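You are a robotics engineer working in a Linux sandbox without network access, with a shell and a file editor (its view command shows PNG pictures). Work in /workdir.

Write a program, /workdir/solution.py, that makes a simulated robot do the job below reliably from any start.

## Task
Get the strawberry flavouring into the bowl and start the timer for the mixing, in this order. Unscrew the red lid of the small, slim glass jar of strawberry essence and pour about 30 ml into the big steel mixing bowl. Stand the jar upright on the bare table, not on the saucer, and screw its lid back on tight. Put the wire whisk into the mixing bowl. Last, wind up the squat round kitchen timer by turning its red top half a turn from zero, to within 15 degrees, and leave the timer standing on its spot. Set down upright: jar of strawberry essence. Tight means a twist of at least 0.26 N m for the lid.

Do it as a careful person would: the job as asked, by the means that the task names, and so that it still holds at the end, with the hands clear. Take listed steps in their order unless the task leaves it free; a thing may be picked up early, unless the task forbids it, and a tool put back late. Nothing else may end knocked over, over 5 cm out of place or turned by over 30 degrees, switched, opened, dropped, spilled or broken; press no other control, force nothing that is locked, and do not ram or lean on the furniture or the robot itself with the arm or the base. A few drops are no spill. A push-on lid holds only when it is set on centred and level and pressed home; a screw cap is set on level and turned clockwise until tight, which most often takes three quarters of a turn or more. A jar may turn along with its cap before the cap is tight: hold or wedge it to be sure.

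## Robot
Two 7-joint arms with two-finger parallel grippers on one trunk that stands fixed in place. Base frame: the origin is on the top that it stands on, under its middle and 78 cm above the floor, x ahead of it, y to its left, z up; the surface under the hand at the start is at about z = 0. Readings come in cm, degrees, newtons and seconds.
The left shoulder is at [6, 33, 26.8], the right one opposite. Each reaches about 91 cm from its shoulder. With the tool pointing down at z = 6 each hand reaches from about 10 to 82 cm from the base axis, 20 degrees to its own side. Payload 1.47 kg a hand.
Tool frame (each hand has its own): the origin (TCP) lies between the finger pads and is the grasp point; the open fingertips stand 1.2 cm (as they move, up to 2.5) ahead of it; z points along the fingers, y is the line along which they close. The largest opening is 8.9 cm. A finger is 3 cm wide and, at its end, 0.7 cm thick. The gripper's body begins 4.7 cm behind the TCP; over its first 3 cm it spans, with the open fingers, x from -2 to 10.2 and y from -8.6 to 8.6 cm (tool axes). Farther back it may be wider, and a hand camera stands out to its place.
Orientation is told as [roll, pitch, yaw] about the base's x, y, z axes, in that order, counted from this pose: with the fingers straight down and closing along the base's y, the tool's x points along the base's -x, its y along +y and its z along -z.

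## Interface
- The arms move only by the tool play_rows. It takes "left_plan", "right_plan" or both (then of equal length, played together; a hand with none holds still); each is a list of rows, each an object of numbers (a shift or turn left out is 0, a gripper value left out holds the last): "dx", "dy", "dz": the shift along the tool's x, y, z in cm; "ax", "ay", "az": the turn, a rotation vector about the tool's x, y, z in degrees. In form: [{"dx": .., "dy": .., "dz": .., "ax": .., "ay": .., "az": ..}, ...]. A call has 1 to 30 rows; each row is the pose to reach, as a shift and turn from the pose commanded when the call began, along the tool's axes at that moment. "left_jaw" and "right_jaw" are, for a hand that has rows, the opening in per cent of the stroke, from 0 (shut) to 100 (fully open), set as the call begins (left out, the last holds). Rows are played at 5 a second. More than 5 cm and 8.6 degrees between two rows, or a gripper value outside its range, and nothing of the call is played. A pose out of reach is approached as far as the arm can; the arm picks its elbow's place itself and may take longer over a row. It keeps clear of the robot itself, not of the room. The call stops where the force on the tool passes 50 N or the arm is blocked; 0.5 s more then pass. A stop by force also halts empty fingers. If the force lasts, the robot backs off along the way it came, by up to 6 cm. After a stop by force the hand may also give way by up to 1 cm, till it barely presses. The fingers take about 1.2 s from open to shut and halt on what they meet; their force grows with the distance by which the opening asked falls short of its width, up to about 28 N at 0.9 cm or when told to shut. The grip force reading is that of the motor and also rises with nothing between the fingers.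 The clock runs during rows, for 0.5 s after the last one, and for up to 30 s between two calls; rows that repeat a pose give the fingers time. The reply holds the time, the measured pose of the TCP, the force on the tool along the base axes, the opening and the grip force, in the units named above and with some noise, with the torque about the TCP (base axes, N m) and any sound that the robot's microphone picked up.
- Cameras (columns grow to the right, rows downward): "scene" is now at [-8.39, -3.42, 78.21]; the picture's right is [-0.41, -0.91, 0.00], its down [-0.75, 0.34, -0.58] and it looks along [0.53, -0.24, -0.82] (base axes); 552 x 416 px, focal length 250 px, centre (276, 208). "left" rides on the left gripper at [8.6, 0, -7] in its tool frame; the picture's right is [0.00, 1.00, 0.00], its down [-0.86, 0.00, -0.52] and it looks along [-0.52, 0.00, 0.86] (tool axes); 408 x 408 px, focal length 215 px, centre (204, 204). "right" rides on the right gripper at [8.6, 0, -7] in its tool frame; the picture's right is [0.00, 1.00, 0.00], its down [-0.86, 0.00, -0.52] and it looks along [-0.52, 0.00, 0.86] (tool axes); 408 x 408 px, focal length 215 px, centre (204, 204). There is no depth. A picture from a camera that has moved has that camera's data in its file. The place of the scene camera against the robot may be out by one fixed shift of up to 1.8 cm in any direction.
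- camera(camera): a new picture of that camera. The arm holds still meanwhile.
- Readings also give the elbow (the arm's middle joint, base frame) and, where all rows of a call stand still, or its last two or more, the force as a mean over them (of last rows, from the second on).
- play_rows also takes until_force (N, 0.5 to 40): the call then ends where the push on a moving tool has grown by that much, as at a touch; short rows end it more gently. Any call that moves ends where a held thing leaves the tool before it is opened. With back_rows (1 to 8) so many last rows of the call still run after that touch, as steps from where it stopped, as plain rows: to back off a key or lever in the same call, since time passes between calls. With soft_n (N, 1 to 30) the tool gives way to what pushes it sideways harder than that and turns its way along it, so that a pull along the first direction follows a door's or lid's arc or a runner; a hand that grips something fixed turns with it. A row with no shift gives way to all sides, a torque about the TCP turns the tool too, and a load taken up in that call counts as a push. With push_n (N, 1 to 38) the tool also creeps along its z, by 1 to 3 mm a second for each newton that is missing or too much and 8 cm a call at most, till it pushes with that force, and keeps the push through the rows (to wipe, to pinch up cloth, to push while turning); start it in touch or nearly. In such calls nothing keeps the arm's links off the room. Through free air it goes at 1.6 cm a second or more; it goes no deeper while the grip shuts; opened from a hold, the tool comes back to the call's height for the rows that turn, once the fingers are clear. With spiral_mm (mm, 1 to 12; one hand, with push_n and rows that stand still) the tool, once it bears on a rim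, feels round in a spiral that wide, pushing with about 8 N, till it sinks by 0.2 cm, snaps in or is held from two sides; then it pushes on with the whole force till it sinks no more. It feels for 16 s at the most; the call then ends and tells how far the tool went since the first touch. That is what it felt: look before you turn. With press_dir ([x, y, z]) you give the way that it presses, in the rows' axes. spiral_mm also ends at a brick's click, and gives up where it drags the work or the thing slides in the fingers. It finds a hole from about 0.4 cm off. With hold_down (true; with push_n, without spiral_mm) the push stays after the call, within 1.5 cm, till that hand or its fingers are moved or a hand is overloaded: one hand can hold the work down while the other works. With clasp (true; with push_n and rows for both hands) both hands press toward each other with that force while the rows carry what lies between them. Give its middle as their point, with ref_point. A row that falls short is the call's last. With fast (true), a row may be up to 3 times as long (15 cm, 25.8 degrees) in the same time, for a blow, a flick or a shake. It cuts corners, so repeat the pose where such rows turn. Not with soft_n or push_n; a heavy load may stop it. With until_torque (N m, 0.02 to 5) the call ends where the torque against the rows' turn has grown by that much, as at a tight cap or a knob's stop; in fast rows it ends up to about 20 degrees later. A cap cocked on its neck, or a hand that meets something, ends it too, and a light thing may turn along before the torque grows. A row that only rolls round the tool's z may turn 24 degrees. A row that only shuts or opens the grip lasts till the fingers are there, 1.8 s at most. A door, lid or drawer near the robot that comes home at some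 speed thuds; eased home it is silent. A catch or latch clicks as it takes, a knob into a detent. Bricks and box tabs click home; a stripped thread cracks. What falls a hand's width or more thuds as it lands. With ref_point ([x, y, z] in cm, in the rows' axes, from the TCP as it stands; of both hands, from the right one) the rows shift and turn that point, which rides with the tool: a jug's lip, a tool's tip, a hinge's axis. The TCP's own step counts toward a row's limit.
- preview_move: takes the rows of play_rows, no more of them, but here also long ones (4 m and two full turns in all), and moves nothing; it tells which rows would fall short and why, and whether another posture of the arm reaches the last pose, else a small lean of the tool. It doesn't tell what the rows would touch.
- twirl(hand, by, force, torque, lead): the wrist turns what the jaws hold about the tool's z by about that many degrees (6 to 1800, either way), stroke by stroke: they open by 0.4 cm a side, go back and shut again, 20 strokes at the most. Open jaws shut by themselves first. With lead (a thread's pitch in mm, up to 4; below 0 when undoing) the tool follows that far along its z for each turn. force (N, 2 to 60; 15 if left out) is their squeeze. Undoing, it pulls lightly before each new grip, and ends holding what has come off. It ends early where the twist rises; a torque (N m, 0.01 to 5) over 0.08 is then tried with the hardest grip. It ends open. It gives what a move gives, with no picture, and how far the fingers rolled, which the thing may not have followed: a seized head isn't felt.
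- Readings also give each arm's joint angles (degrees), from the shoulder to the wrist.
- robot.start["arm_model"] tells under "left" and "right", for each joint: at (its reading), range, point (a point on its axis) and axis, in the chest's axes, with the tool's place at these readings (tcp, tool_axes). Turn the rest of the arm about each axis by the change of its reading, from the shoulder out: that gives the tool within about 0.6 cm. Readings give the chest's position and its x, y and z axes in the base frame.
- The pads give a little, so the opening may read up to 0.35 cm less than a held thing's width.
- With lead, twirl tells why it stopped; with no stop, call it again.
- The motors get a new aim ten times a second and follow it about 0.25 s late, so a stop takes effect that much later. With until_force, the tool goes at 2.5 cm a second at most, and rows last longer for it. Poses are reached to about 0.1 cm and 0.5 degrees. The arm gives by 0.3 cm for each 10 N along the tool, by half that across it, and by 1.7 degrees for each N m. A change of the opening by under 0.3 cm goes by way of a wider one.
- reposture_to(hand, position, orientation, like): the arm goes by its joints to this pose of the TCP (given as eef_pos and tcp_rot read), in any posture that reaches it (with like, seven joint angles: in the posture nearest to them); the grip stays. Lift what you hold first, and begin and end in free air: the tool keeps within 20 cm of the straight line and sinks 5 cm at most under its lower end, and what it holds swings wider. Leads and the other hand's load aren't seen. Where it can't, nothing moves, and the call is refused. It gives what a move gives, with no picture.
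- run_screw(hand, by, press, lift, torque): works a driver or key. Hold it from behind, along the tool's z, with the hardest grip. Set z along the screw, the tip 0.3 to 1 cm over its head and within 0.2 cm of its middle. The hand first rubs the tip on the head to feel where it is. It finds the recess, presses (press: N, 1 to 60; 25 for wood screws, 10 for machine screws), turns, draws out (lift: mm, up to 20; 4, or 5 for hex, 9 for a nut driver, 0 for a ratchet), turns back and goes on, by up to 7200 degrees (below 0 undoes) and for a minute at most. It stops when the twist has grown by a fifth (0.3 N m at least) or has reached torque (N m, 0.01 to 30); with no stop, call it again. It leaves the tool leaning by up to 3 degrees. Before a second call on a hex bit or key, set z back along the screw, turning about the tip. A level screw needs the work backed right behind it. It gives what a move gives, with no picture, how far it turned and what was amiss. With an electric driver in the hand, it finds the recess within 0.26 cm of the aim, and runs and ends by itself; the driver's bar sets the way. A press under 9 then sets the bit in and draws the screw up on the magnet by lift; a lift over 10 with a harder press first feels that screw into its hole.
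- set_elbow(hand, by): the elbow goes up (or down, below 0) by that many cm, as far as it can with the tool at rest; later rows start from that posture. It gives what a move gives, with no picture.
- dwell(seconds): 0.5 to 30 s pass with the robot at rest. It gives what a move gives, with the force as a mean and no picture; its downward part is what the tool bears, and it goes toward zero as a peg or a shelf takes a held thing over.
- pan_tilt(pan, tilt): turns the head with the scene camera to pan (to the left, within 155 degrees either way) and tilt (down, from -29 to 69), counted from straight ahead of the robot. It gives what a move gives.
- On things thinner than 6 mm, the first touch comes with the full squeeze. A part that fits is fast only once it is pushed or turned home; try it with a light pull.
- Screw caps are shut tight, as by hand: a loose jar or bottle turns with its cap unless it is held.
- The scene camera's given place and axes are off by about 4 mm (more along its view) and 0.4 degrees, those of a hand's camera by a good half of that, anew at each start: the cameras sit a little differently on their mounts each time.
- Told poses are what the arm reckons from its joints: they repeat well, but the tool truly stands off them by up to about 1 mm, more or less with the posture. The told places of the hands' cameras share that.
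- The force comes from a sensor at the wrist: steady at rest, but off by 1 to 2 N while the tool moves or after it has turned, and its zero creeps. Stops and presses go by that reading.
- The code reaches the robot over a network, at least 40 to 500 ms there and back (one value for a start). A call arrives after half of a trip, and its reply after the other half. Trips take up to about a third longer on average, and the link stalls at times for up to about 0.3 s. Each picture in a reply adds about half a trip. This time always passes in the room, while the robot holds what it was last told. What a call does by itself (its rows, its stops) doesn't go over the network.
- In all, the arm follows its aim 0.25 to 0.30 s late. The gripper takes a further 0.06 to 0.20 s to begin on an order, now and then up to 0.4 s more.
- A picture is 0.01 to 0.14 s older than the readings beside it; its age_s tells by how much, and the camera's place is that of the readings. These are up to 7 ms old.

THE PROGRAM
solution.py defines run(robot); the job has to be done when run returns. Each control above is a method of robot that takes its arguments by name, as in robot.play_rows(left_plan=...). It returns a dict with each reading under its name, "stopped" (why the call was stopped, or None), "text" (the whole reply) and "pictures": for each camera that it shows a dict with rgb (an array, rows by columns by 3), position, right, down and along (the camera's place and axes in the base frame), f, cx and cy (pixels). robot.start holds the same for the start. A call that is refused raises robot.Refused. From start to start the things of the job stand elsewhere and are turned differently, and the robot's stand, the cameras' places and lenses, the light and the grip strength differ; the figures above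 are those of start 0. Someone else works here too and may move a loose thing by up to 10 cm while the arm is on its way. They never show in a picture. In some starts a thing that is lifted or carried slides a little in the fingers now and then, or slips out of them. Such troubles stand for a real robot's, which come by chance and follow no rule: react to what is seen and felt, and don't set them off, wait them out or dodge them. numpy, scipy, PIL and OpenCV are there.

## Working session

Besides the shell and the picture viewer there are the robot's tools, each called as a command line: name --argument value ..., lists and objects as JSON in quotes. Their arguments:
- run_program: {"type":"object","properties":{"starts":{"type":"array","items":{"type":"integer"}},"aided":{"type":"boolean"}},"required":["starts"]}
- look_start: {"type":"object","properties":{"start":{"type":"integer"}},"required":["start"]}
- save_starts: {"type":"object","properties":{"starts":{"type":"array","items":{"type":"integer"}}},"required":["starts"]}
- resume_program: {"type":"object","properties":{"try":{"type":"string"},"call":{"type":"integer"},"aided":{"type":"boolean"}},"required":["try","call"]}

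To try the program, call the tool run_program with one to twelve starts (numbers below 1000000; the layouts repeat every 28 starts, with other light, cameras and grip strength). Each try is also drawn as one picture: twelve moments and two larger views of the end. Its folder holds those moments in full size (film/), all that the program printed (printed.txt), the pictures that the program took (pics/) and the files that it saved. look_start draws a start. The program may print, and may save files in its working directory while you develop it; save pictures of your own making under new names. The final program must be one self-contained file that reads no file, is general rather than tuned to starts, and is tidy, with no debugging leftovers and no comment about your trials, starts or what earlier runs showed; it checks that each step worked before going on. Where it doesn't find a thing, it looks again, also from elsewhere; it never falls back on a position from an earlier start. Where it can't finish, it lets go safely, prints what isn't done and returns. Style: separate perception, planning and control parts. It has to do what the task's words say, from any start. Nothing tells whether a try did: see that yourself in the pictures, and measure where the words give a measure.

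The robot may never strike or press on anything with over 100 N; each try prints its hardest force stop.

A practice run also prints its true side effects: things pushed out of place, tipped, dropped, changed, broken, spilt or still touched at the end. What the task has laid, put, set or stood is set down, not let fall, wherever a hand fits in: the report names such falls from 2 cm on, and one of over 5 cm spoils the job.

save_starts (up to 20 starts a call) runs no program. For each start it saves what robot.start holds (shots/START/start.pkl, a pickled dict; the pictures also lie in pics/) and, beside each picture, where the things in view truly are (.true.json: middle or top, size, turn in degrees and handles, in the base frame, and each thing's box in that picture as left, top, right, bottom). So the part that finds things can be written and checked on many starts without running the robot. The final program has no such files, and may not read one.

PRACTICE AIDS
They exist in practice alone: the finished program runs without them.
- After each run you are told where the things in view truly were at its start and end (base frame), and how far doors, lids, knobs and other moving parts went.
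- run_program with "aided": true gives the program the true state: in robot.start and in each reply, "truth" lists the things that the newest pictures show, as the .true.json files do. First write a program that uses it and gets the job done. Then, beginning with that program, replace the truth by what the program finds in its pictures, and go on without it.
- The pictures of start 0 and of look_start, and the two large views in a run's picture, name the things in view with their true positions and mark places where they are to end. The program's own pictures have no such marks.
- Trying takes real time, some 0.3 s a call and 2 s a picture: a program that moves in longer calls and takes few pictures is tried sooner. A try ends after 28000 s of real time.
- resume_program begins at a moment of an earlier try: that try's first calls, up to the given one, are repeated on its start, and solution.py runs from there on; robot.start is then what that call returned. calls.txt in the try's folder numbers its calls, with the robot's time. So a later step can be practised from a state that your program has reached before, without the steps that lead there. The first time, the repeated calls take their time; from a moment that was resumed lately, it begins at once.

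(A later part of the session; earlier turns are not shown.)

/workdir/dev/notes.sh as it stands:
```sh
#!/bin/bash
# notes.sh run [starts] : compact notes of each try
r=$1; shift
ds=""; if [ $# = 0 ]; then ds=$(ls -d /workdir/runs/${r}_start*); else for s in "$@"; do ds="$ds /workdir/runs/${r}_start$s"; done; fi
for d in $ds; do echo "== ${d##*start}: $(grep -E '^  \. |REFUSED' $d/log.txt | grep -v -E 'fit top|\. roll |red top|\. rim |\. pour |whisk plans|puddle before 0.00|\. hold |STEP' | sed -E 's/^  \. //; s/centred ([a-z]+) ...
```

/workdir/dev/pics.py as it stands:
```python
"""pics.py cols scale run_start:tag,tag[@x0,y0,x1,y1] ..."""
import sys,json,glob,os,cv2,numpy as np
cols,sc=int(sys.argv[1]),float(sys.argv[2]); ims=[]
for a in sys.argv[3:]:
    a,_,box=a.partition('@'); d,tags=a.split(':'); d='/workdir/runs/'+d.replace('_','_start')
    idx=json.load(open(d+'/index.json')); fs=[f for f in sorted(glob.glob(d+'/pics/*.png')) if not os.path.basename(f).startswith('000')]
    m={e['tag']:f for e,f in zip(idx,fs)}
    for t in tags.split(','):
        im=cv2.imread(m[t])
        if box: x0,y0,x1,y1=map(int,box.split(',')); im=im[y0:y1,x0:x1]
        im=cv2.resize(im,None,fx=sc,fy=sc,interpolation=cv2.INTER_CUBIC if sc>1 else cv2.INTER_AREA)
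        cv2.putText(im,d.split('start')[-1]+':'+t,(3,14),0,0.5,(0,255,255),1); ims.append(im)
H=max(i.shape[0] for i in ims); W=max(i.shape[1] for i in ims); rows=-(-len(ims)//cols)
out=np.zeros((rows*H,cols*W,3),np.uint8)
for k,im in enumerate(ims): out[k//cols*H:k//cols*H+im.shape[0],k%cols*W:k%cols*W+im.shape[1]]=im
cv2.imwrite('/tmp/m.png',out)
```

```bash
cd /workdir; dev/notes.sh 017 | cut -c1-1100
```

```text
== 81: whisk [45.6 16.45 1.4 ] 0 1.50;c-jar;res 0.09;c-jar;res 0.11;pull 195 -8.06;pull 260 -8.26;pull 325 -0.24;lid on 0.07 0;puddle 0.99;stood [0.06 0. 0. ];mouth 0.68;TROUBLE the open jar could not be taken again;
== 82: whisk [51.9 11.55 1.4 ] 0 1.48;c-jar;res 0.07;c-jar;res 0.05;pull 195 -6.86;pull 260 -6.42;pull 325 -0.95;lid on 0 0;puddle 1;stood [-0.01 -0. -0.03];mouth 0.88;TROUBLE the open jar could not be taken again;
== 83: whisk [52.1 11.95 1.4 ] 8 1.45;c-jar;res 0.04;c-jar;res 0.05;pull 210 -4.37;pull 245 -4.85;pull 280 -0.47;lid on 0 0;puddle 1;stood [-0.02 -0. 0.01];mouth 1.11;neck 0.89;c-lid;res 0.04;seat [0.07 0.06 -0.03];lid on 0.38 0.46;lid on 0.79 0.78;c-jar;res 0.11;screw 35.10 False;screw 70.19 False;screw 105.19 False;screw 140.38 False;screw 175.58 False;screw 210.68 False;screw 245.67 False;screw 265.67 True;tight 0.44;whisk plan right 65 15.22;whisk fit [52.69 11.74 1.4 ] 0 0.45;whisk fit [52.59 11.74 1.4 ] 0 0.46;whisk down True [0.02 0.21 -0.42];in bowl 0.55;c-timer;res 0.12;wound 182.50;
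== 84: whisk [47.7 10.62 1.4 ] 8 1.50;c-jar;res 0.08;c-jar;res 0.02;pull 225 -7.83;pull 300 -0.29;lid on 0.01 0;puddle 1;stood [-0.02 -0.02 0.05];mouth 0.76;neck 0.27;c-lid;res 0.06;seat [-0.14 0.01 1.05];spiral [-0.21 0.15 1.01];lid on 0 0.69;seat [-0.14 -0.15 1.08];spiral [-0.39 0.26 0.94];lid on 0 0.49;seat [0.01 0.03 1.04];spiral [0.7 0.12 1.02];lid on 0.70 0.69;lid on 0 0;LOST the lid has fallen;TROUBLE no room to pick up the lid;
== 85: whisk [47.7 16.8 1.4] 0 1.49;c-jar;res 0.09;c-jar;res 0.04;pull 225 -6.48;pull 270 -6.80;pull 315 0.03;lid on 0 0;puddle 1;stood [0.01 0.03 0.11];mouth 1.11;neck 0.83;c-lid;res 0.09;seat [-0.07 0. -0.03];lid on 0.58 0.57;lid on 0.73 0.70;c-jar;res 0.12;screw 44.44 False;screw 89.48 False;screw 134.33 False;screw 179.07 False;screw 224.01 False;screw 249.95 True;tight 0.44;whisk plan right 55 0.15;whisk fit [48.24 16.32 1.4 ] 352 0.41;whisk fit [48.26 16.92 1.4 ] 0 0.43;whisk down True [0.08 -0.13 -0.72];in bowl 0.42;c-timer;res 0.16;wound 91.10;wound 182.40;
== 86: whisk [49.88 12.7 1.4 ] 8 1.49;c-jar;res 0.08;c-jar;res 0.12;pull 225 -8.07;pull 300 -0.78;lid on 0 0;puddle 1;stood [-0.04 0.01 0.03];mouth 0.57;neck 0.23;c-lid;res 0.11;seat [-0.09 -0.07 1.16];spiral [-0.05 -0.04 1.13];lid on 0 0.51;seat [-0.02 -0.23 1.16];spiral [0.61 -0.3 1.13];lid on 0.48 0.63;lid on 0 0.07;LOST the lid has fallen;TROUBLE the lid is not to be seen;
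== 87: whisk [51.2 16.45 1.4 ] 0 1.50;c-jar;res 0.21;c-jar;res 0.24;c-jar;c-jar;res 0.21;c-jar;TROUBLE 5 attempts with the jar did not work out;
== 88: whisk [51.55 8.34 1.4 ] 8 1.43;c-jar;res 0.19;c-jar;res 0.16;pull 220 -6.63;pull 275 -0.36;lid on 0 0;mouth 1.01;neck 0.77;mouth 0.98;neck 0.56;puddle 0.98;stood [0.03 0.04 0.01];mouth 0.98;neck 0.58;c-lid;res 0.28;seat [0.01 -0.03 1.08];spiral [0.13 0.12 -0.07];lid on 0.48 0.57;lid on 0.85 0.85;c-jar;res 0.20;screw 54.87 False;screw 109.84 False;screw 165.11 False;screw 220.07 False;screw 250.54 True;tight 0.46;whisk plan right 65 13.44;whisk fit [52.55 7.98 1.4 ] 0 0.41;whisk fit [52.35 7.98 1.4 ] 0 0.39;whisk down True [0.1 0.11 0.19];in bowl 0.38;c-timer;res 0.32;wound 60.70;wound 121.30;wound 182.40;
== 89: whisk [52. 10.17 1.4 ] 8 1.41;c-jar;res 0.12;c-jar;res 0.07;pull 195 -6.79;pull 260 -7.98;pull 325 -0.14;lid on 0.14 0;puddle 1;stood [-0.04 -0.03 0.06];mouth 0.94;neck 0.36;c-lid;res 0.17;seat [-0.02 0.08 1.18];spiral [-0.19 -0.1 0.01];lid on 0.31 0.47;lid on 0.60 0.84;c-jar;res 0.12;screw 45.10 False;screw 90.20 False;screw 135.50 False;screw 180.70 False;screw 225.90 False;screw 251.70 True;tight 0.45;whisk plan right 75 42.51;whisk fit [52.62 10.61 1.4 ] 0 0.40;whisk fit [52.62 10.71 1.4 ] 0 0.40;whisk down True [-0.03 0.04 -0.49];in bowl 0.33;c-timer;res 0.13;wound 60.60;wound 121.50;wound 182.50;
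== 90: whisk [52.25 12.95 1.4 ] 0 1.41;c-jar;res 0.16;c-jar;res 0.08;pull 220 -8.12;pull 275 -0.71;lid on 0.11 0;puddle 0.98;stood [-0.02 0.03 -0.03];mouth 0.87;neck 0.16;c-lid;res 0.08;seat [0. -0.06 1.11];spiral [0.04 -0.04 1.07];lid on 0 0.22;seat [-0.14 -0.17 1.11];spiral [0.19 -0.23 1.04];lid on 0.01 0.58;seat [-0.2 -0.07 1.07];spiral [-0.25 0.55 1. ];lid on 0 0.22;lid on 0 0;c-lid;res 0.08;seat [0.13 0.07 1.12];spiral [0.42 -0.02 1.08];lid on 0 0.52;seat [0.04 -0.1 1.08];spiral [-0.37 0.45 1.02];lid on 0 0.10;seat [-0.07 0.13 1.1 ];spiral [0.34 0.54 1.06];lid on 0.07 0.47;lid on 0 0;c-lid;res 0.06;seat [-0.01 0.11 1.13];spiral [0.09 0.06 1.07];lid on 0 0.44;seat [-0.28 -0.1 1.1 ];spiral [0.06 0.52 1.09];lid on 0.02 0.43;seat [0.18 -0.03 1.16];spiral [-0.35 -0.35 1.02];lid on 0 0;lid on 0 0;c-lid;res 0.07;seat [0.15 0.09 1.01];spiral [0.09 0.16 0.96];lid on 0 0.38;seat [-0.12 -0.09 0.97];spiral [0.46 0.3 1. ];lid on 0.11 0.54;seat [0.18 -0.1 1. ];spiral [-0.29 0.03 0.91];lid on 0 0.04;lid on 0 0;c-lid;res 0.07;seat [0.08 -0.06 1.05];spiral [0.18 0.03 0.98];lid on 0 0.44;seat [0.
== 91: whisk [47.69 8.15 1.4 ] 8 1.41;c-jar;res 0.04;c-jar;res 0.01;pull 220 -7.70;pull 275 -0.40;lid on 0.19 0.01;puddle 0.97;stood [0.02 -0.02 -0.04];mouth 0.93;neck 0.86;c-lid;res 0.07;seat [-0.08 -0.03 -0.01];lid on 0.56 0.63;lid on 0.77 0.85;c-jar;res 0.07;screw 54.94 False;screw 109.87 False;screw 165.11 False;screw 220.15 False;screw 250.18 True;tight 0.43;whisk plan right 65 7.04;whisk fit [48.21 7.31 1.4 ] 352 0.39;whisk fit [47.98 7.52 1.4 ] 352 0.43;whisk down True [0.13 0.04 -0.58];in bowl 0.41;c-timer;res 0.20;wound 91;wound 182.40;
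== 92: whisk [45.37 12.07 1.4 ] 8 1.41;c-jar;res 0.07;c-jar;res 0.04;pull 225 -4.98;pull 270 -0.43;lid on 0.04 0;puddle 0.96;stood [0.03 -0.04 0.07];mouth 1.35;neck 0.85;c-lid;res 0.07;seat [0.02 0.09 -0.03];lid on 0.48 0.52;lid on 0.93 0.93;c-jar;res 0.08;screw 54.94 False;screw 109.98 False;screw 164.82 False;screw 219.67 False;screw 250.61 True;tight 0.46;whisk plan right 75 -8.72;whisk fit [45.99 11.68 1.4 ] 0 0.46;whisk fit [45.69 11.57 1.4 ] 0 0.50;whisk down True [-0.02 0.09 0.06];in bowl 0.24;c-timer;res 0.24;wound 182.40;
```

```bash
cd /workdir; for s in 81 82; do echo == $s; sed -n '/STEP pour/,$p' runs/017_start$s/log.txt | grep -v -E "    T (bowl|whisk|dial|timer|saucer|lid)| rim | pic (right|scene)" | cut -c1-150 | head -42; done
```

```text
== 81
  . STEP pour the essence
83 187.3 play  R [28.19,-17.98,34.0] [-0.3,-0.2,-25.5] w6.19 g0.1 F[-0.1,-0.4,-0.5] M[0.07,-0.01,0.0] q[36,-41,-1,133,-1,88,-119]
84 192.9 repo  R [50.44,-30.96,37.96] [0.0,0.0,75.1] w6.19 g0.0 F[-0.4,0.2,3.4] M[-0.04,-0.06,0.0] q[0,-6,2,98,0,87,107]
85 194.3 play {'right_jaw': 100.0} R [50.35,-31.05,38.06] [0.0,0.0,75.1] w8.89 g0.0 F[-0.6,0.0,2.8] M[-0.01,-0.09,0.0] q[0,-6,2,98,0,88,107]
88 200.6 play  L [25.26,0.83,22.61] [0.3,78.2,20.2] w4.21 g27.7 F[-0.2,0.2,-1.9] M[-0.01,-0.01,0.03] q[22,20,6,116,48,107,-146]
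    T jar [24.5, 0.5, 22.5] -90.0 0
  . pour [(np.float64(7.126839342125528), -70), (np.float64(7.645893176451224), -75)]
89 207.4 play  L [53.02,-11.63,23.6] [0.3,78.1,110.3] w4.21 g26.8 F[-0.52,0.27,-3.72] M[-0.27,-0.12,0.07] q[30,16,6,119,126,43,-146]
    T jar [53.3, -12.4, 23.5] 0.0 0
90 pic left
  . puddle before 0.00
94 217.2 play  L [49.86,-12.72,19.55] [88.7,5.5,-172.0] w4.21 g27.0 F[-0.8,-1.3,-4.7] M[-0.47,-0.06,0.1] q[19,26,13,120,121,64,-70]
    T jar [50.0, -13.6, 19.5] -54.0 84
95 223.1 dwel {'seconds': 5.0}
    T jar [50.0, -13.6, 19.6] -54.0 84
96 229.5 play  L [53.09,-11.63,23.65] [0.5,77.9,110.4] w4.21 g27.1 F[-0.69,0.3,-3.48] M[-0.32,-0.13,0.05] q[29,16,6,118,126,43,-145]
    T jar [53.4, -12.4, 23.5] 0.0 0
  . puddle 0.99
  . STEP stand the jar
  . red top 5.30 [11.5  -5.25  5.3 ] 0.79
100 238.7 play  L [25.27,0.79,11.14] [-0.6,78.0,19.4] w4.21 g27.0 F[-0.1,0.1,-1.6] M[-0.01,-0.01,0.01] q[24,34,5,115,46,97,-155]
    T jar [24.5, 0.5, 11.0] -90.0 0
101 239.9 play  L [25.27,0.8,11.16] [-0.5,78.0,19.4] w4.21 g27.3 F[0.06,0.13,-1.42] M[-0.01,-0.03,0.02] q[24,34,5,115,46,97,-155]
102 246.9 play {'until_force': 3.0} L [25.3,0.76,5.17] [-0.6,78.0,19.4] w4.21 g26.6 F[0.1,0.2,-1.5] M[0.0,-0.01,0.02] q[25,43,4,112,46,93,-160]
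    T jar [24.5, 0.5, 5.0] -90.0 0
103 248.3 play {'until_force': 3.0} L [25.3,0.77,5.17] [-0.3,78.0,19.7] w4.21 g26.6 F[0.1,0.4,0.0] M[0.03,0.02,0.01] q[25,43,4,112,46,93,-159]
    STOP stopped in row 2 (left hand): the force on the tool changed by as much as was asked; the commanded pose now lies on the row's line, as far al
  . stood [0.06 0.   0.  ]
104 250.1 play {'left_jaw': 81.08} L [25.3,0.76,5.16] [-0.2,78.0,19.7] w7.24 g0.1 F[-0.01,0.09,0.06] M[0.0,-0.01,0.0] q[25,43,4,112,46,93,-159]
    T jar [24.5, 0.4, 5.0] -90.0 0
105 251.7 play  L [27.97,1.79,5.17] [-0.1,78.1,19.8] w7.24 g0.1 F[0.0,-0.3,-0.2] M[0.01,0.01,-0.05] q[23,45,4,107,44,96,-159]
106 253.3 play {'until_force': 8} L [27.97,1.81,5.17] [-0.2,78.0,19.7] w7.24 g0.0 F[-0.02,0.02,0.03] M[0.01,-0.03,0.01] q[23,45,4,107,44,96,-159]
107 pic left
  . mouth [27.2  1.6 10. ] 0.68
108 255.8 play {'until_force': 8} L [27.88,1.88,5.14] [-0.2,78.0,19.7] w7.24 g0.1 F[-0.03,-0.04,0.01] M[-0.02,0.03,0.01] q[23,45,4,108,44,96,-159]
109 258.4 play {'left_jaw': 0.0} L [27.92,1.89,5.13] [-0.3,78.1,19.7] w0.0 g22.7 F[0.18,0.02,0.07] M[0.0,0.0,0.01] q[23,45,4,108,44,96,-159]
    T jar [23.4, 0.2, 5.0] -100.0 0
  . TROUBLE the open jar could not be taken again
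110 259.6 play {'right_jaw': 100.0} R [50.35,-31.05,38.05] [0.0,0.0,75.1] w8.89 g0.1 F[-0.39,0.26,3.2] M[-0.05,-0.07,-0.01] q[0,-6,2,98,0,88,107]
111 262.3 repo  R [39.73,-36.69,37.18] [0.5,-0.1,-179.0] w8.89 g0.0 F[-0.5,0.4,6.2] M[-0.05,-0.1,0.0] q[76,-53,-46,115,-37,105,33]
112 263.9 play {'left_jaw': 33.78} L [27.91,1.88,5.13] [-0.3,78.1,19.7] w2.99 g0.0 F[0.07,-0.08,-0.06] M[-0.01,0.02,-0.02] q[23,45,4,108,44,96,-159]
113 266.1 play  L [27.92,1.91,21.0] [-0.1,78.0,19.9] w2.99 g0.0 F[0.3,0.2,0.1] M[0.0,0.0,0.0] q[22,24,4,112,46,109,-147]
== 82
  . STEP pour the essence
84 159.4 play  R [34.92,-23.37,34.06] [-0.1,-0.3,-41.1] w6.16 g0.0 F[0.3,-0.3,0.2] M[0.05,0.05,0.0] q[32,-34,-9,129,-6,85,-114]
85 164.4 repo  R [55.22,-36.62,38.03] [0.0,-0.3,75.0] w6.16 g0.1 F[0.3,-0.1,-0.4] M[0.02,0.03,-0.01] q[0,4,-4,87,1,89,100]
86 165.5 play {'right_jaw': 100.0} R [55.22,-36.6,38.03] [0.1,0.2,75.0] w8.88 g0.1 F[0.2,-0.1,0.1] M[0.01,0.03,0.0] q[0,4,-4,87,0,89,101]
89 170.6 play  L [14.71,-5.06,22.69] [0.6,77.8,30.4] w4.28 g26.9 F[0.2,0.3,-1.8] M[0.01,-0.02,0.0] q[36,4,5,137,67,92,-143]
    T jar [13.9, -5.5, 22.5] -90.0 0
  . pour [(np.float64(11.580240215797126), -80), (np.float64(11.828912280474974), -70)]
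90 176.9 play  L [57.85,-17.7,23.69] [-0.3,78.2,99.7] w4.28 g27.4 F[0.51,0.07,-2.42] M[-0.03,0.05,-0.12] q[35,31,-1,98,111,49,-132]
    T jar [58.0, -18.6, 23.5] -20.0 0
91 pic left
  . puddle before 0.00
95 184.4 play  L [54.48,-18.36,19.68] [88.9,5.5,177.9] w4.28 g27.4 F[0.4,-0.5,-2.1] M[-0.11,0.09,-0.01] q[26,40,6,97,109,67,-57]
    T jar [54.5, -19.3, 19.7] -70.0 84
96 190.1 dwel {'seconds': 5.0}
97 196.1 play  L [57.77,-17.74,23.68] [0.9,77.8,101.0] w4.28 g26.7 F[0.01,-0.09,-2.02] M[-0.05,0.04,-0.04] q[34,31,0,98,111,48,-132]
    T jar [57.9, -18.6, 23.5] -20.0 0
  . puddle 1.00
  . STEP stand the jar
  . red top 5.30 [ 32.5  -11.25   5.3 ] 0.82
101 203.6 play  L [14.7,-5.07,11.14] [-0.4,77.9,29.7] w4.28 g27.2 F[0.2,-0.1,-2.0] M[-0.01,0.05,-0.03] q[38,22,5,135,68,84,-158]
    T jar [13.9, -5.5, 11.0] -89.0 0
102 204.4 play  L [14.7,-5.06,11.15] [-0.3,77.9,29.8] w4.28 g27.2 F[0.06,-0.14,-1.96] M[-0.01,0.03,-0.03] q[38,22,5,135,68,84,-158]
103 211.1 play {'until_force': 3.0} L [14.71,-5.1,5.2] [-0.4,77.9,29.7] w4.28 g26.3 F[0.1,0.1,-1.5] M[0.01,-0.02,0.0] q[37,33,5,132,69,80,-164]
    T jar [13.9, -5.5, 5.1] -89.0 0
104 212.2 play {'until_force': 3.0} L [14.67,-5.11,5.14] [-0.3,77.9,29.9] w4.28 g27.1 F[0.1,-0.2,-0.2] M[0.0,0.04,-0.02] q[37,33,5,132,69,80,-164]
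    STOP stopped in row 2 (left hand): the force on the tool changed by as much as was asked; the commanded pose now lies on the row's line, as far al
    T jar [13.9, -5.5, 5.0] -89.0 0
  . stood [-0.01 -0.   -0.03]
105 213.7 play {'left_jaw': 81.08} L [14.67,-5.1,5.14] [-0.3,77.9,29.8] w7.2 g0.0 F[0.1,0.04,-0.11] M[-0.03,0.04,0.0] q[37,33,5,132,69,80,-164]
    T jar [13.9, -5.6, 5.0] -89.0 0
106 215.1 play  L [17.27,-3.53,5.15] [-0.2,77.9,29.9] w7.2 g0.1 F[-0.1,-0.1,-0.1] M[-0.01,0.01,0.0] q[35,34,3,130,65,83,-164]
107 216.4 play {'until_force': 8} L [17.26,-3.56,5.16] [-0.3,77.9,29.8] w7.2 g0.0 F[-0.03,-0.04,0.03] M[0.0,-0.01,0.0] q[35,34,3,130,65,83,-164]
108 pic left
  . mouth [16.5 -4.  10. ] 0.88
109 218.0 play {'until_force': 8} L [17.26,-3.56,5.16] [-0.3,77.9,29.9] w7.2 g0.0 F[-0.04,0.03,0.05] M[-0.01,0.03,-0.02] q[35,34,3,130,65,83,-164]
110 219.9 play {'left_jaw': 0.0} L [17.22,-3.6,5.15] [-0.2,78.0,29.7] w0.0 g22.7 F[-0.01,0.06,0.19] M[0.02,-0.01,-0.02] q[35,34,4,129,65,83,-164]
    T jar [13.0, -6.1, 5.0] -86.0 0
  . TROUBLE the open jar could not be taken again
111 220.8 play {'right_jaw': 100.0} R [55.22,-36.6,38.03] [0.1,0.2,75.0] w8.88 g0.0 F[0.29,-0.02,-0.11] M[0.02,0.04,0.0] q[0,4,-4,87,0,89,101]
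112 223.1 repo  R [39.73,-36.68,37.13] [0.5,-0.3,-179.3] w8.88 g0.1 F[0.2,0.3,-0.2] M[-0.04,0.02,0.0] q[76,-53,-46,115,-37,105,33]
113 224.6 play {'left_jaw': 33.78} L [17.23,-3.61,5.15] [-0.2,78.0,29.6] w3.0 g0.1 F[-0.01,0.19,-0.13] M[-0.02,0.02,0.04] q[35,34,4,129,65,83,-164]
114 226.5 play  L [17.21,-3.59,20.99] [-0.2,77.8,29.7] w3.0 g0.1 F[-0.2,-0.3,0.0] M[0.01,0.0,-0.01] q[32,8,5,135,64,93,-146]
```

```bash
cd /workdir; echo == 87; sed -n '/STEP unscrew/,$p' runs/017_start87/log.txt | grep -v -E "    T (bowl|whisk|dial|timer|saucer|lid)| rim | pic (right|scene)|red top|\. roll" | cut -c1-130 | head -100
```

```text
== 87
  . STEP unscrew the lid
20 36.6 repo  L [39.73,36.73,37.21] [-0.4,0.1,179.1] w8.89 g0.0 F[0.4,-0.5,0.9] M[-0.03,0.07,0.01] q[76,-53,-46,115,-37,105,33]
21 37.9 repo  R [33.73,-18.23,34.0] [0.2,-0.1,-106.9] w8.89 g0.1 F[0.0,-0.3,0.4] M[0.05,0.03,-0.02] q[27,-32,1,128,0,84,-45]
22 39.5 play {'right_jaw': 69.82} R [33.73,-18.21,21.0] [-0.2,-0.1,-107.4] w6.19 g0.0 F[-0.1,-0.4,0.4] M[0.07,0.0,-0.02] q[27,-30,
23 40.6 play  R [33.73,-18.21,21.0] [-0.1,-0.1,-107.4] w6.19 g0.1 F[0.02,-0.48,0.47] M[0.08,0.03,-0.02] q[27,-30,1,148,0,62,-45]
  . fit top [ 33.42 -18.28  10.4 ] -0.09 0.01 43
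25 42.9 play  R [33.75,-18.22,20.95] [-0.3,-0.2,162.7] w6.19 g0.0 F[-0.11,-0.6,0.31] M[0.09,0.0,-0.02] q[9,-31,17,148,10,63,36]
  . fit top [ 33.09 -18.08  10.4 ] -0.09 0.01 43
  . centred jar [ 33.35 -18.01  10.4 ] [0.23 0.15 0.  ]
27 44.8 play  R [33.33,-18.0,14.08] [-0.2,-0.3,162.8] w6.19 g0.0 F[-0.3,-0.6,0.5] M[0.12,-0.01,-0.02] q[10,-25,19,156,11,49,37]
  . fit top [ 32.9 -18.   10.4] -0.11 0.01 43
  . residual 0.21
29 47.6 play {'until_force': 6} R [33.28,-17.99,11.1] [-0.3,-0.2,162.8] w6.19 g0.1 F[0.17,0.06,-0.12] M[-0.01,0.03,0.0] q[9,-21,20
  . hold [32.   0.5  0. ] -160 0 55.00 3.41
32 51.3 play {'right_jaw': 0.0} R [33.29,-17.99,11.11] [-0.3,-0.2,162.8] w3.88 g27.4 F[0.07,-0.01,0.07] M[0.0,0.01,0.0] q[9,-21,20
33 56.4 play  R [31.96,0.51,12.69] [-0.1,-0.2,162.8] w3.88 g28.3 F[-0.2,-1.1,1.4] M[-0.11,-0.01,0.01] q[15,0,37,135,1,45,69]
    T jar [31.9, 0.2, 5.7] -92.0 3
34 57.5 play {'until_force': 3.0} R [32.0,0.51,12.74] [0.0,-0.2,162.8] w3.88 g27.3 F[0.0,-1.3,1.0] M[-0.18,0.03,0.0] q[15,0,37,135
    STOP stopped in row 2 (right hand): the force on the tool changed by as much as was asked; the commanded pose now lies on the 
    T jar [31.9, 0.2, 5.8] -92.0 4
35 58.8 play {'right_jaw': 69.82} R [32.0,0.52,12.64] [0.0,-0.2,162.8] w6.19 g0.1 F[0.09,-0.39,0.18] M[-0.02,0.01,-0.01] q[15,0,37
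    T jar [31.9, -0.3, 5.6] -94.0 0
36 60.0 play  R [32.0,0.47,20.86] [-0.1,-0.1,162.8] w6.19 g0.0 F[0.2,0.0,0.1] M[0.0,0.03,-0.01] q[15,-9,36,128,6,59,64]
37 61.5 play  R [32.06,0.47,33.88] [-0.1,-0.1,162.7] w6.19 g0.0 F[0.4,0.0,0.3] M[-0.01,0.05,-0.02] q[15,-13,33,110,7,81,63]
38 63.9 repo  R [39.75,-36.77,37.14] [0.2,-0.3,-179.1] w6.19 g0.0 F[-0.1,0.0,0.3] M[0.0,-0.02,0.0] q[76,-53,-46,115,-37,105,33]
39 68.0 repo  L [35.58,1.79,34.0] [0.6,78.1,20.6] w8.89 g0.1 F[-0.6,-0.7,-0.4] M[-0.07,0.05,-0.03] q[20,27,0,86,52,127,-132]
40 69.2 play {'left_jaw': 81.08} L [35.56,1.76,26.13] [-0.8,77.9,19.3] w7.21 g0.0 F[-0.7,-0.6,-0.5] M[-0.07,0.05,-0.02] q[20,32,1,
41 70.9 play  L [35.59,1.74,14.17] [-0.9,77.9,19.2] w7.21 g0.1 F[-0.6,-0.6,-0.5] M[-0.06,0.06,-0.03] q[22,43,0,92,44,111,-150]
42 pic left
  . fit top [31.09 -0.61 10.4 ] -0.03 0.01 43
43 72.0 play {'left_jaw': 81.08} L [35.59,1.75,14.19] [-0.8,77.9,19.3] w7.21 g0.1 F[-0.61,-0.78,-0.47] M[-0.05,0.04,-0.05] q[22,43
44 72.9 play  L [35.59,1.75,14.19] [-0.8,77.9,19.4] w7.21 g0.0 F[-0.6,-0.75,-0.51] M[-0.06,0.05,-0.05] q[22,43,0,92,44,111,-150]
45 74.3 play  L [35.53,1.81,26.2] [-0.5,77.8,19.7] w7.21 g0.1 F[-0.7,-0.6,-0.7] M[-0.07,0.07,-0.03] q[19,31,2,91,47,120,-140]
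46 75.7 play  L [35.47,1.82,34.04] [-0.8,77.7,19.3] w7.21 g0.1 F[-0.8,-0.7,-0.4] M[-0.06,0.04,-0.04] q[19,27,1,87,52,127,-132]
47 79.8 repo  L [39.76,36.7,37.14] [-0.5,-0.1,179.1] w7.21 g0.0 F[0.6,-0.4,0.4] M[-0.04,0.1,0.0] q[76,-53,-46,115,-37,105,33]
48 82.1 repo  R [31.1,-0.61,33.97] [0.0,0.1,-82.5] w6.19 g0.1 F[0.0,0.4,-0.3] M[-0.07,-0.01,0.0] q[52,-13,1,113,0,81,-45]
49 83.8 play {'right_jaw': 69.82} R [31.02,-0.64,21.04] [-0.2,-0.1,-83.2] w6.19 g0.1 F[0.2,0.1,0.2] M[-0.03,0.02,0.0] q[51,-10,2,1
50 84.8 play  R [31.03,-0.65,21.06] [-0.2,-0.1,-83.2] w6.19 g0.1 F[0.15,0.14,0.07] M[-0.04,-0.01,-0.01] q[51,-10,2,131,0,60,-45]
  . fit top [32.15 -0.55 10.4 ] -0.12 0.00 43
52 87.2 play  R [31.05,-0.64,21.03] [0.1,-0.2,-173.0] w6.19 g0.1 F[0.14,0.06,0.17] M[-0.02,0.03,0.0] q[42,-10,10,131,2,60,44]
  . fit top [31.74 -0.46 10.4 ] -0.10 0.00 43
  . centred jar [31.99 -0.29 10.4 ] [0.27 0.13 0.  ]
54 89.1 play  R [31.99,-0.31,14.11] [0.1,-0.2,-172.9] w6.19 g0.0 F[0.1,-0.2,0.0] M[0.02,0.01,-0.01] q[41,-3,10,135,1,48,44]
  . fit top [31.5 -0.5 10.4] -0.08 0.01 43
  . residual 0.24
56 91.8 play {'until_force': 6} R [31.99,-0.33,11.12] [0.1,-0.2,-172.9] w6.19 g0.1 F[-0.21,0.36,-0.01] M[-0.05,0.0,0.0] q[41,0,10,
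  . hold [32.   0.5  0. ] -160 0 55.00 3.41
59 94.9 play {'right_jaw': 0.0} R [32.0,-0.31,11.14] [0.1,-0.1,-172.9] w3.85 g27.9 F[-0.12,0.36,-0.06] M[-0.04,0.0,0.0] q[41,0,10,
60 96.3 play  R [32.03,0.47,12.54] [0.1,-0.2,-172.9] w3.85 g28.1 F[-0.2,0.3,-1.9] M[-0.04,-0.03,0.0] q[41,0,11,135,0,45,45]
    T jar [31.9, 0.5, 7.0] -94.0 0
61 98.5 play {'until_force': 3.0} R [32.01,0.43,11.55] [0.2,-0.2,-172.9] w3.85 g27.8 F[0.3,0.0,-1.5] M[0.0,0.04,0.0] q[41,1,11,136
    STOP stopped in row 7 (right hand): the force on the tool changed by as much as was asked; the commanded pose now lies on the 
    T jar [31.9, 0.4, 6.0] -94.0 0
62 99.7 play {'right_jaw': 69.82} R [32.03,0.45,11.54] [0.1,-0.2,-172.9] w6.23 g0.1 F[0.19,0.11,-0.81] M[0.02,0.01,0.0] q[41,1,11,
    T jar [32.1, -1.4, 5.8] -94.0 9
63 101.2 play  R [31.95,0.4,21.03] [0.1,-0.1,-172.9] w6.23 g0.0 F[0.3,0.2,0.0] M[-0.03,0.06,0.0] q[41,-8,11,128,2,60,44]
    T jar [32.0, -2.7, 5.6] -94.0 0
64 102.7 play  R [31.91,0.38,33.97] [0.1,-0.1,-172.9] w6.23 g0.1 F[0.1,-0.1,-0.3] M[0.0,0.01,0.0] q[40,-11,11,110,2,81,43]
65 104.6 repo  R [39.71,-36.75,37.19] [0.3,-0.1,-179.1] w6.23 g0.1 F[0.4,-0.2,0.1] M[0.03,0.06,0.0] q[76,-53,-46,115,-37,105,33]
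66 108.7 repo  L [35.54,1.76,33.97] [0.1,77.9,19.8] w7.21 g0.1 F[-0.3,-0.5,-0.4] M[-0.06,0.06,-0.03] q[21,27,-1,86,52,128,-132]
67 109.9 play {'left_jaw': 81.08} L [35.5,1.78,26.17] [-0.2,78.2,20.0] w7.21 g0.1 F[-0.7,-0.5,-0.3] M[-0.06,0.03,-0.01] q[21,32,0,
68 111.6 play  L [35.55,1.8,14.17] [-0.3,78.1,20.0] w7.21 g0.0 F[-0.5,-0.5,-0.2] M[-0.05,0.02,-0.02] q[21,43,1,92,44,111,-150]
69 pic left
70 112.7 play {'left_jaw': 81.08} L [35.54,1.8,14.18] [-0.2,78.1,20.1] w7.21 g0.0 F[-0.57,-0.55,-0.28] M[-0.06,0.02,-0.01] q[21,43
71 113.5 play  L [35.54,1.8,14.17] [-0.2,78.1,20.1] w7.21 g0.1 F[-0.54,-0.52,-0.34] M[-0.06,0.04,-0.02] q[21,43,1,92,44,111,-150]
72 115.0 play  L [35.51,1.76,26.25] [0.1,78.0,20.4] w7.21 g0.1 F[-0.7,-0.6,-0.5] M[-0.06,0.04,-0.02] q[20,31,1,91,48,120,-140]
73 116.4 play  L [35.59,1.86,34.1] [-0.2,77.9,20.0] w7.21 g0.1 F[-0.7,-0.6,-0.5] M[-0.06,0.03,-0.04] q[18,27,2,87,52,126,-132]
74 120.5 repo  L [39.73,36.73,37.12] [-0.5,-0.3,179.1] w7.21 g0.0 F[0.6,0.0,0.7] M[-0.1,0.09,0.01] q[76,-53,-46,115,-37,105,33]
75 122.9 repo  R [32.02,0.55,34.03] [0.0,0.0,-82.7] w6.23 g0.0 F[0.1,0.3,-0.2] M[-0.04,0.0,0.01] q[52,-11,1,110,0,81,-45]
76 124.5 play {'right_jaw': 69.82} R [31.96,0.48,20.97] [0.0,0.1,-82.9] w6.23 g0.0 F[0.1,0.4,-0.2] M[-0.06,0.0,0.0] q[51,-8,1,128,
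77 125.6 play  R [31.97,0.47,21.0] [0.1,0.1,-82.9] w6.23 g0.0 F[0.09,0.37,-0.18] M[-0.06,0.0,0.0] q[51,-8,1,128,0,59,-45]
  . fit top [32.27 -3.1  10.4 ] -0.13 0.01 43
79 128.0 play  R [31.97,0.46,20.96] [-0.1,0.1,-172.8] w6.23 g0.1 F[0.51,-0.01,0.01] M[-0.02,0.06,0.0] q[44,-8,8,128,1,59,44]
  . fit top [31.87 -2.97 10.4 ] -0.09 0.01 43
  . centred jar [32.14 -2.84 10.4 ] [0.28 0.1  0.  ]
83 130.7 play  R [31.94,0.42,33.94] [-0.1,0.1,-172.8] w6.23 g0.0 F[0.3,0.5,-0.3] M[-0.08,0.05,-0.01] q[43,-11,8,110,2,80,44]
84 133.3 repo  R [32.15,-2.84,33.98] [-0.1,0.1,-85.8] w6.23 g0.0 F[0.2,0.4,-0.3] M[-0.06,0.02,0.0] q[49,-15,0,114,0,81,-45]
85 134.9 play {'right_jaw': 69.82} R [32.1,-2.85,20.99] [-0.1,0.0,-85.9] w6.23 g0.1 F[0.4,0.6,0.1] M[-0.09,0.04,0.01] q[48,-12,1,1
86 136.0 play  R [32.1,-2.85,21.01] [-0.1,0.1,-85.9] w6.23 g0.2 F[0.35,0.46,0.03] M[-0.06,0.03,0.01] q[48,-12,1,133,0,59,-45]
  . fit top [32.26 -2.99 10.4 ] -0.10 0.01 43
88 138.3 play  R [32.12,-2.82,20.97] [0.2,-0.1,-176.0] w6.23 g0.1 F[0.34,0.05,0.07] M[-0.04,0.02,0.0] q[38,-12,11,133,3,60,43]
  . fit top [31.86 -2.93 10.4 ] -0.10 0.01 43
  . centred jar [32.09 -2.77 10.4 ] [0.24 0.15 0.  ]
90 140.2 play  R [32.15,-2.83,14.12] [0.1,0.0,-176.0] w6.23 g0.0 F[0.2,0.1,-0.3] M[-0.01,0.03,-0.01] q[37,-6,12,139,2,47,44]
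  . fit top [31.66 -2.91 10.4 ] -0.08 0.01 43
  . residual 0.21
92 142.9 play {'until_force': 6} R [32.13,-2.77,11.14] [0.1,0.0,-176.0] w6.23 g0.1 F[-0.12,-0.1,0.23] M[0.02,-0.06,-0.01] q[37,-3,
  . hold [32.   0.5  0. ] -160 0 55.00 3.41
95 146.7 play {'right_jaw': 0.0} R [32.14,-2.76,11.16] [0.1,0.1,-176.0] w3.85 g27.7 F[-0.17,0.05,0.41] M[-0.01,0.01,0.0] q[37,-3,1
    T jar [32.0, -2.8, 5.6] -94.0 0
96 148.8 play  R [31.96,0.46,12.53] [0.1,0.1,-176.0] w3.85 g26.7 F[0.4,-0.4,-1.4] M[0.06,0.06,-0.01] q[38,0,14,136,0,45,48]
    T jar [31.8, 0.5, 7.0] -94.0 0
97 150.8 play {'until_force': 3.0} R [32.03,0.47,11.58] [0.1,0.1,-176.0] w3.85 g27.1 F[-0.1,-0.1,-0.9] M[-0.01,-0.01,0.01] q[38,1,
    STOP stopped in row 7 (right hand): the force on the tool changed by as much as was asked; the commanded pose now lies on the 
    T jar [31.9, 0.5, 6.1] -94.0 0
98 152.0 play {'right_jaw': 69.82} R [32.03,0.46,11.55] [0.0,0.1,-176.0] w6.23 g0.0 F[-0.21,0.08,-1.05] M[0.02,-0.03,0.0] q[38,1,1
    T jar [32.0, -1.4, 5.8] -95.0 10
99 153.4 play  R [32.02,0.41,21.02] [0.0,0.1,-176.0] w6.23 g0.0 F[-0.4,0.2,0.1] M[-0.03,-0.06,-0.01] q[38,-8,14,128,2,59,46]
    T jar [31.9, -2.7, 5.6] -95.0 0
100 154.9 play  R [32.04,0.38,34.02] [0.0,0.1,-176.0] w6.23 g0.0 F[-0.3,0.1,-0.2] M[-0.03,-0.03,-0.01] q[37,-11,14,110,3,81,46]
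```

```bash
cd /workdir; echo == 88; sed -n '/STEP pour/,/STEP stand/p' runs/017_start88/log.txt | grep -v -E "    T (bowl|whisk|dial|timer|saucer|lid)| rim | pic (right|scene)|red top|\. roll" | cut -c1-130 | head -50; for s in 84 86 89 90 91 92; do echo == $s;  sed -n '/stood/,/neck/p' runs/017_start$s/log.txt | grep -E "T jar|mouth|neck" | tr '\n' ';'; done
```

```text
== 88
  . STEP pour the essence
81 150.5 play  R [34.53,-26.59,34.06] [0.0,0.2,-47.5] w6.17 g0.0 F[-0.2,0.0,0.6] M[0.01,-0.03,0.0] q[20,-36,-5,130,-3,86,-116]
82 155.5 repo  R [55.94,-39.12,37.94] [0.1,0.0,74.9] w6.17 g0.0 F[0.1,0.4,0.0] M[-0.05,0.01,0.01] q[-3,6,-4,84,0,89,98]
83 156.5 play {'right_jaw': 100.0} R [56.01,-39.04,38.08] [0.1,0.0,75.0] w8.88 g0.0 F[0.0,0.5,0.2] M[-0.07,-0.01,-0.01] q[-3,6,-4,
86 161.3 play  L [28.19,-6.69,22.67] [0.3,77.9,20.1] w3.19 g27.5 F[-0.2,0.6,-2.1] M[-0.02,0.01,0.08] q[30,30,4,101,54,107,-139]
    T jar [27.4, -7.1, 17.5] -85.0 1
87 168.0 play {'until_force': 3.0} L [28.22,-6.74,16.68] [0.3,77.9,20.2] w3.19 g28.0 F[0.1,-0.6,-1.8] M[0.03,-0.01,-0.08] q[30,36,
    T jar [27.4, -7.1, 11.5] -85.0 1
88 174.6 play {'until_force': 3.0} L [28.2,-6.74,10.71] [0.3,77.9,20.1] w3.19 g27.6 F[-0.6,0.4,-1.7] M[0.0,-0.05,0.08] q[31,43,3,9
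    T jar [27.4, -7.1, 5.5] -85.0 1
89 176.2 play {'until_force': 3.0} L [28.19,-6.77,10.22] [0.5,77.9,20.3] w3.19 g27.6 F[-0.2,-0.1,0.0] M[0.04,0.01,-0.05] q[31,44,4
    STOP stopped in row 5 (left hand): the force on the tool changed by as much as was asked; the commanded pose now lies on the r
    T jar [27.3, -7.1, 5.0] -85.0 0
90 177.7 play {'left_jaw': 81.08} L [28.23,-6.7,10.21] [0.5,77.9,20.3] w7.15 g0.1 F[-0.16,-0.23,-0.17] M[0.0,0.01,-0.02] q[31,44,4
    T jar [27.3, -7.2, 5.0] -85.0 0
91 179.1 play  L [31.07,-5.62,10.19] [0.5,77.9,20.4] w7.15 g0.1 F[0.4,-0.3,-0.1] M[-0.01,0.03,-0.07] q[29,46,3,94,50,102,-148]
92 182.3 play {'until_force': 8} L [31.09,-5.67,5.15] [0.4,77.9,20.3] w7.15 g0.0 F[-0.2,-0.1,-0.18] M[-0.02,0.05,0.03] q[28,53,4,9
93 pic left
  . mouth [27.6 -6.9 10. ] 1.01
94 184.8 play {'until_force': 8} L [28.27,-6.7,5.18] [0.5,77.9,20.3] w7.15 g0.1 F[-0.14,-0.09,0.12] M[0.01,-0.02,-0.01] q[31,51,4,
95 187.0 play {'left_jaw': 0.0} L [28.28,-6.72,5.17] [-0.3,78.1,19.9] w4.15 g28.0 F[0.31,-0.2,0.19] M[0.02,0.01,-0.04] q[31,51,4,9
    T jar [27.3, -7.1, 5.0] -85.0 0
96 pic left
  . neck [27.18 -7.22 10.  ] 0.77
97 191.8 play  L [28.29,-6.62,22.67] [-0.6,78.0,19.7] w3.24 g27.7 F[-0.1,-0.2,-1.9] M[0.01,-0.02,-0.03] q[28,29,5,101,54,107,-139]
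    T jar [26.7, -7.3, 17.4] -83.0 0
98 198.5 play {'until_force': 3.0} L [28.27,-6.65,16.68] [-0.5,78.0,19.7] w3.24 g28.0 F[0.5,-0.2,-1.6] M[0.03,-0.05,-0.05] q[29,36
    T jar [26.7, -7.3, 11.2] -84.0 1
99 205.1 play {'until_force': 3.0} L [28.31,-6.7,10.72] [-0.5,78.0,19.8] w3.24 g27.6 F[-0.5,0.0,-1.8] M[0.02,-0.05,0.03] q[30,43,4
    T jar [26.7, -7.4, 5.2] -84.0 1
100 206.4 play {'until_force': 3.0} L [28.28,-6.7,10.56] [-0.3,78.0,19.9] w3.24 g27.9 F[-0.2,0.4,0.0] M[0.04,0.01,0.02] q[30,43,4,
    STOP stopped in row 3 (left hand): the force on the tool changed by as much as was asked; the commanded pose now lies on the r
    T jar [26.7, -7.4, 5.0] -84.0 1
101 208.0 play {'left_jaw': 81.08} L [28.29,-6.69,10.55] [-0.3,78.0,19.9] w7.2 g0.1 F[0.27,-0.04,-0.02] M[0.0,0.03,-0.05] q[30,43,
    T jar [26.6, -7.4, 5.0] -84.0 0
102 209.2 play  L [31.07,-5.65,10.55] [-0.4,78.0,19.8] w7.2 g0.2 F[0.3,0.0,-0.2] M[-0.03,0.03,-0.03] q[28,46,4,94,50,102,-148]
103 212.4 play {'until_force': 8} L [31.06,-5.69,5.13] [-0.3,78.0,19.9] w7.2 g0.0 F[-0.03,-0.18,-0.06] M[0.02,-0.01,-0.04] q[28,53
104 pic left
  . mouth [26.9 -7.2 10. ] 0.98
105 214.9 play {'until_force': 8} L [28.2,-6.74,5.16] [-0.2,78.0,19.6] w7.2 g0.1 F[-0.09,0.49,0.15] M[-0.01,-0.02,0.12] q[30,51,5,
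106 217.0 play {'left_jaw': 0.0} L [28.21,-6.74,5.16] [-0.1,78.0,19.7] w4.15 g27.7 F[-0.11,0.62,0.22] M[0.0,-0.01,0.1] q[30,51,5,9
107 pic left
  . neck [26.5 -7.5 10. ] 0.56
108 221.9 play  L [28.27,-6.73,22.7] [-0.1,77.9,19.7] w4.15 g27.8 F[-0.5,0.5,-1.9] M[0.0,-0.04,0.09] q[28,30,6,101,53,107,-139]
    T jar [26.7, -7.4, 22.5] -84.0 0
  . pour [(np.float64(14.148730293704297), -80), (np.float64(14.474869896176727), -75)]
109 227.5 play  L [59.83,-19.37,23.59] [2.0,77.9,101.8] w4.15 g27.6 F[0.75,-0.12,-1.58] M[0.11,0.04,-0.04] q[31,36,4,90,107,46,-12
    T jar [60.2, -21.1, 23.5] -4.0 0
110 pic left
  . puddle before 0.00
== 84
    T jar [26.1, 0.5, 5.0] -90.0 0;  . mouth [22.5 -1.6 10. ] 0.76;    T jar [25.2, 0.3, 5.0] -92.0 0;    T jar [25.4, -1.1, 5.0] -84.0 0;  . neck [21.24 -2.08 10.  ] 0.27;== 86
  . mouth [12.   1.8 10. ] 0.57;    T jar [14.0, 2.1, 5.0] -88.0 0;  . neck [11.92  1.82 10.  ] 0.23;== 89
  . mouth [21.5 -2.8 10. ] 0.94;    T jar [22.8, -2.3, 5.0] -90.0 0;  . neck [22.94 -2.12 10.  ] 0.36;== 90
  . mouth [28.5 -4.7 10. ] 0.87;    T jar [31.1, -2.9, 5.0] -89.0 0;    T jar [31.3, -3.7, 5.0] -72.0 1;  . neck [27.68 -5.64 10.  ] 0.16;== 91
  . mouth [25.8 -8.9 10. ] 0.93;  . neck [26.06 -8.5  10.  ] 0.86;== 92
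    T jar [35.1, -12.9, 5.0] -91.0 0;  . mouth [ 35.2 -12.6  10. ] 1.35;    T jar [35.0, -12.9, 5.0] -91.0 0;  . neck [ 34.92 -12.98  10.  ] 0.85;
```

```bash
cd /workdir; sed -n '1,/STEP unscrew/p' runs/017_start87/log.txt | grep -v "    T " | cut -c1-100; grep -h -A1 "rim 7.50" runs/017_start87/log.txt | grep "7.50"; grep "T saucer" runs/017_start87/log.txt; rm -f /tmp/m.png; python dev/pics.py 3 1.3 017_87:5,6,7,12,13,19
```

```text
  . STEP find the things
1 1.9 repo  L [21.96,20.04,38.0] [0.0,0.1,-0.1] w8.89 g0.1 F[0.0,-0.1,0.1] M[0.03,0.0,-0.01] q[41,-5
2 2.9 play {'left_jaw': 100.0} L [21.99,20.01,38.02] [0.0,0.1,-0.1] w8.89 g0.0 F[0.1,-0.1,0.0] M[0.0
3 4.7 repo  R [21.98,-19.99,38.01] [-0.1,-0.2,-0.2] w8.89 g0.1 F[0.1,0.1,0.1] M[-0.01,0.0,0.0] q[40,
4 5.7 play {'right_jaw': 100.0} R [22.01,-20.0,38.0] [0.0,0.0,0.3] w8.89 g0.0 F[0.2,0.1,0.5] M[-0.02
5 pic left
6 pic right
7 pic scene
8 10.4 repo  L [52.0,14.0,37.95] [-0.1,7.8,169.9] w8.89 g0.0 F[0.5,-0.5,0.5] M[-0.05,0.08,0.02] q[21
9 11.4 play {'left_jaw': 100.0} L [51.99,13.92,38.08] [-0.1,8.0,169.9] w8.89 g0.1 F[0.3,-0.6,0.8] M[
10 15.2 repo  R [54.01,-18.02,38.03] [-0.2,8.0,-170.1] w8.89 g0.0 F[-0.2,-0.9,0.3] M[0.15,0.01,-0.01
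11 16.2 play {'right_jaw': 100.0} R [53.97,-18.0,37.9] [0.3,7.8,-169.9] w8.89 g0.0 F[-0.4,-0.6,0.5] 
12 pic left
13 pic right
  . red top 5.30 [18.25 -4.25  5.3 ] 0.85
  . red top 11.00 [ 33.25 -18.25  11.  ] 0.39
  . rim 7.50 [45.6 31.8  2. ] 0.50 0.4890949
  . rim 12.90 [ 63.2 -18.6  12.5] 0.50 0.25812596
  . whisk [51.2  16.45  1.4 ] 0 1.50
14 28.7 repo  L [58.04,19.93,38.07] [0.1,22.1,180.0] w8.89 g0.2 F[0.3,-0.4,0.7] M[-0.07,0.08,0.02] q
15 30.6 play {'left_jaw': 100.0} L [57.99,20.08,37.96] [0.1,22.1,-180.0] w8.89 g0.1 F[0.3,-0.5,0.7] 
16 32.4 repo  R [43.96,-23.99,37.94] [0.1,10.1,-129.9] w8.89 g0.1 F[-0.3,-0.3,0.4] M[0.05,0.01,-0.02
17 33.5 play {'right_jaw': 100.0} R [43.99,-24.03,38.07] [0.1,10.0,-130.0] w8.89 g0.1 F[0.1,-0.5,0.2
18 pic left
19 pic right
  . red top 11.00 [ 33.75 -18.25  11.  ] 0.46
  . STEP unscrew the lid
  . rim 7.50 [45.6 31.8  2. ] 0.50 0.4890949
  . rim 7.50 [44.1 34.3  2. ] 0.36 0.342794
  . rim 7.50 [44.1 34.3  2. ] 0.37 0.35458684
  . rim 7.50 [44.1 34.3  2. ] 0.38 0.35492092
  . rim 7.50 [44.1 34.3  2. ] 0.38 0.35565412
  . rim 7.50 [44.1 34.3  2. ] 0.38 0.35536504
    T saucer [33.3, -18.0, 1.0] -90.0 0
    T saucer [32.1, -3.5, 1.1] -91.0 2
    T saucer [32.1, -3.5, 1.0] -91.0 0
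```

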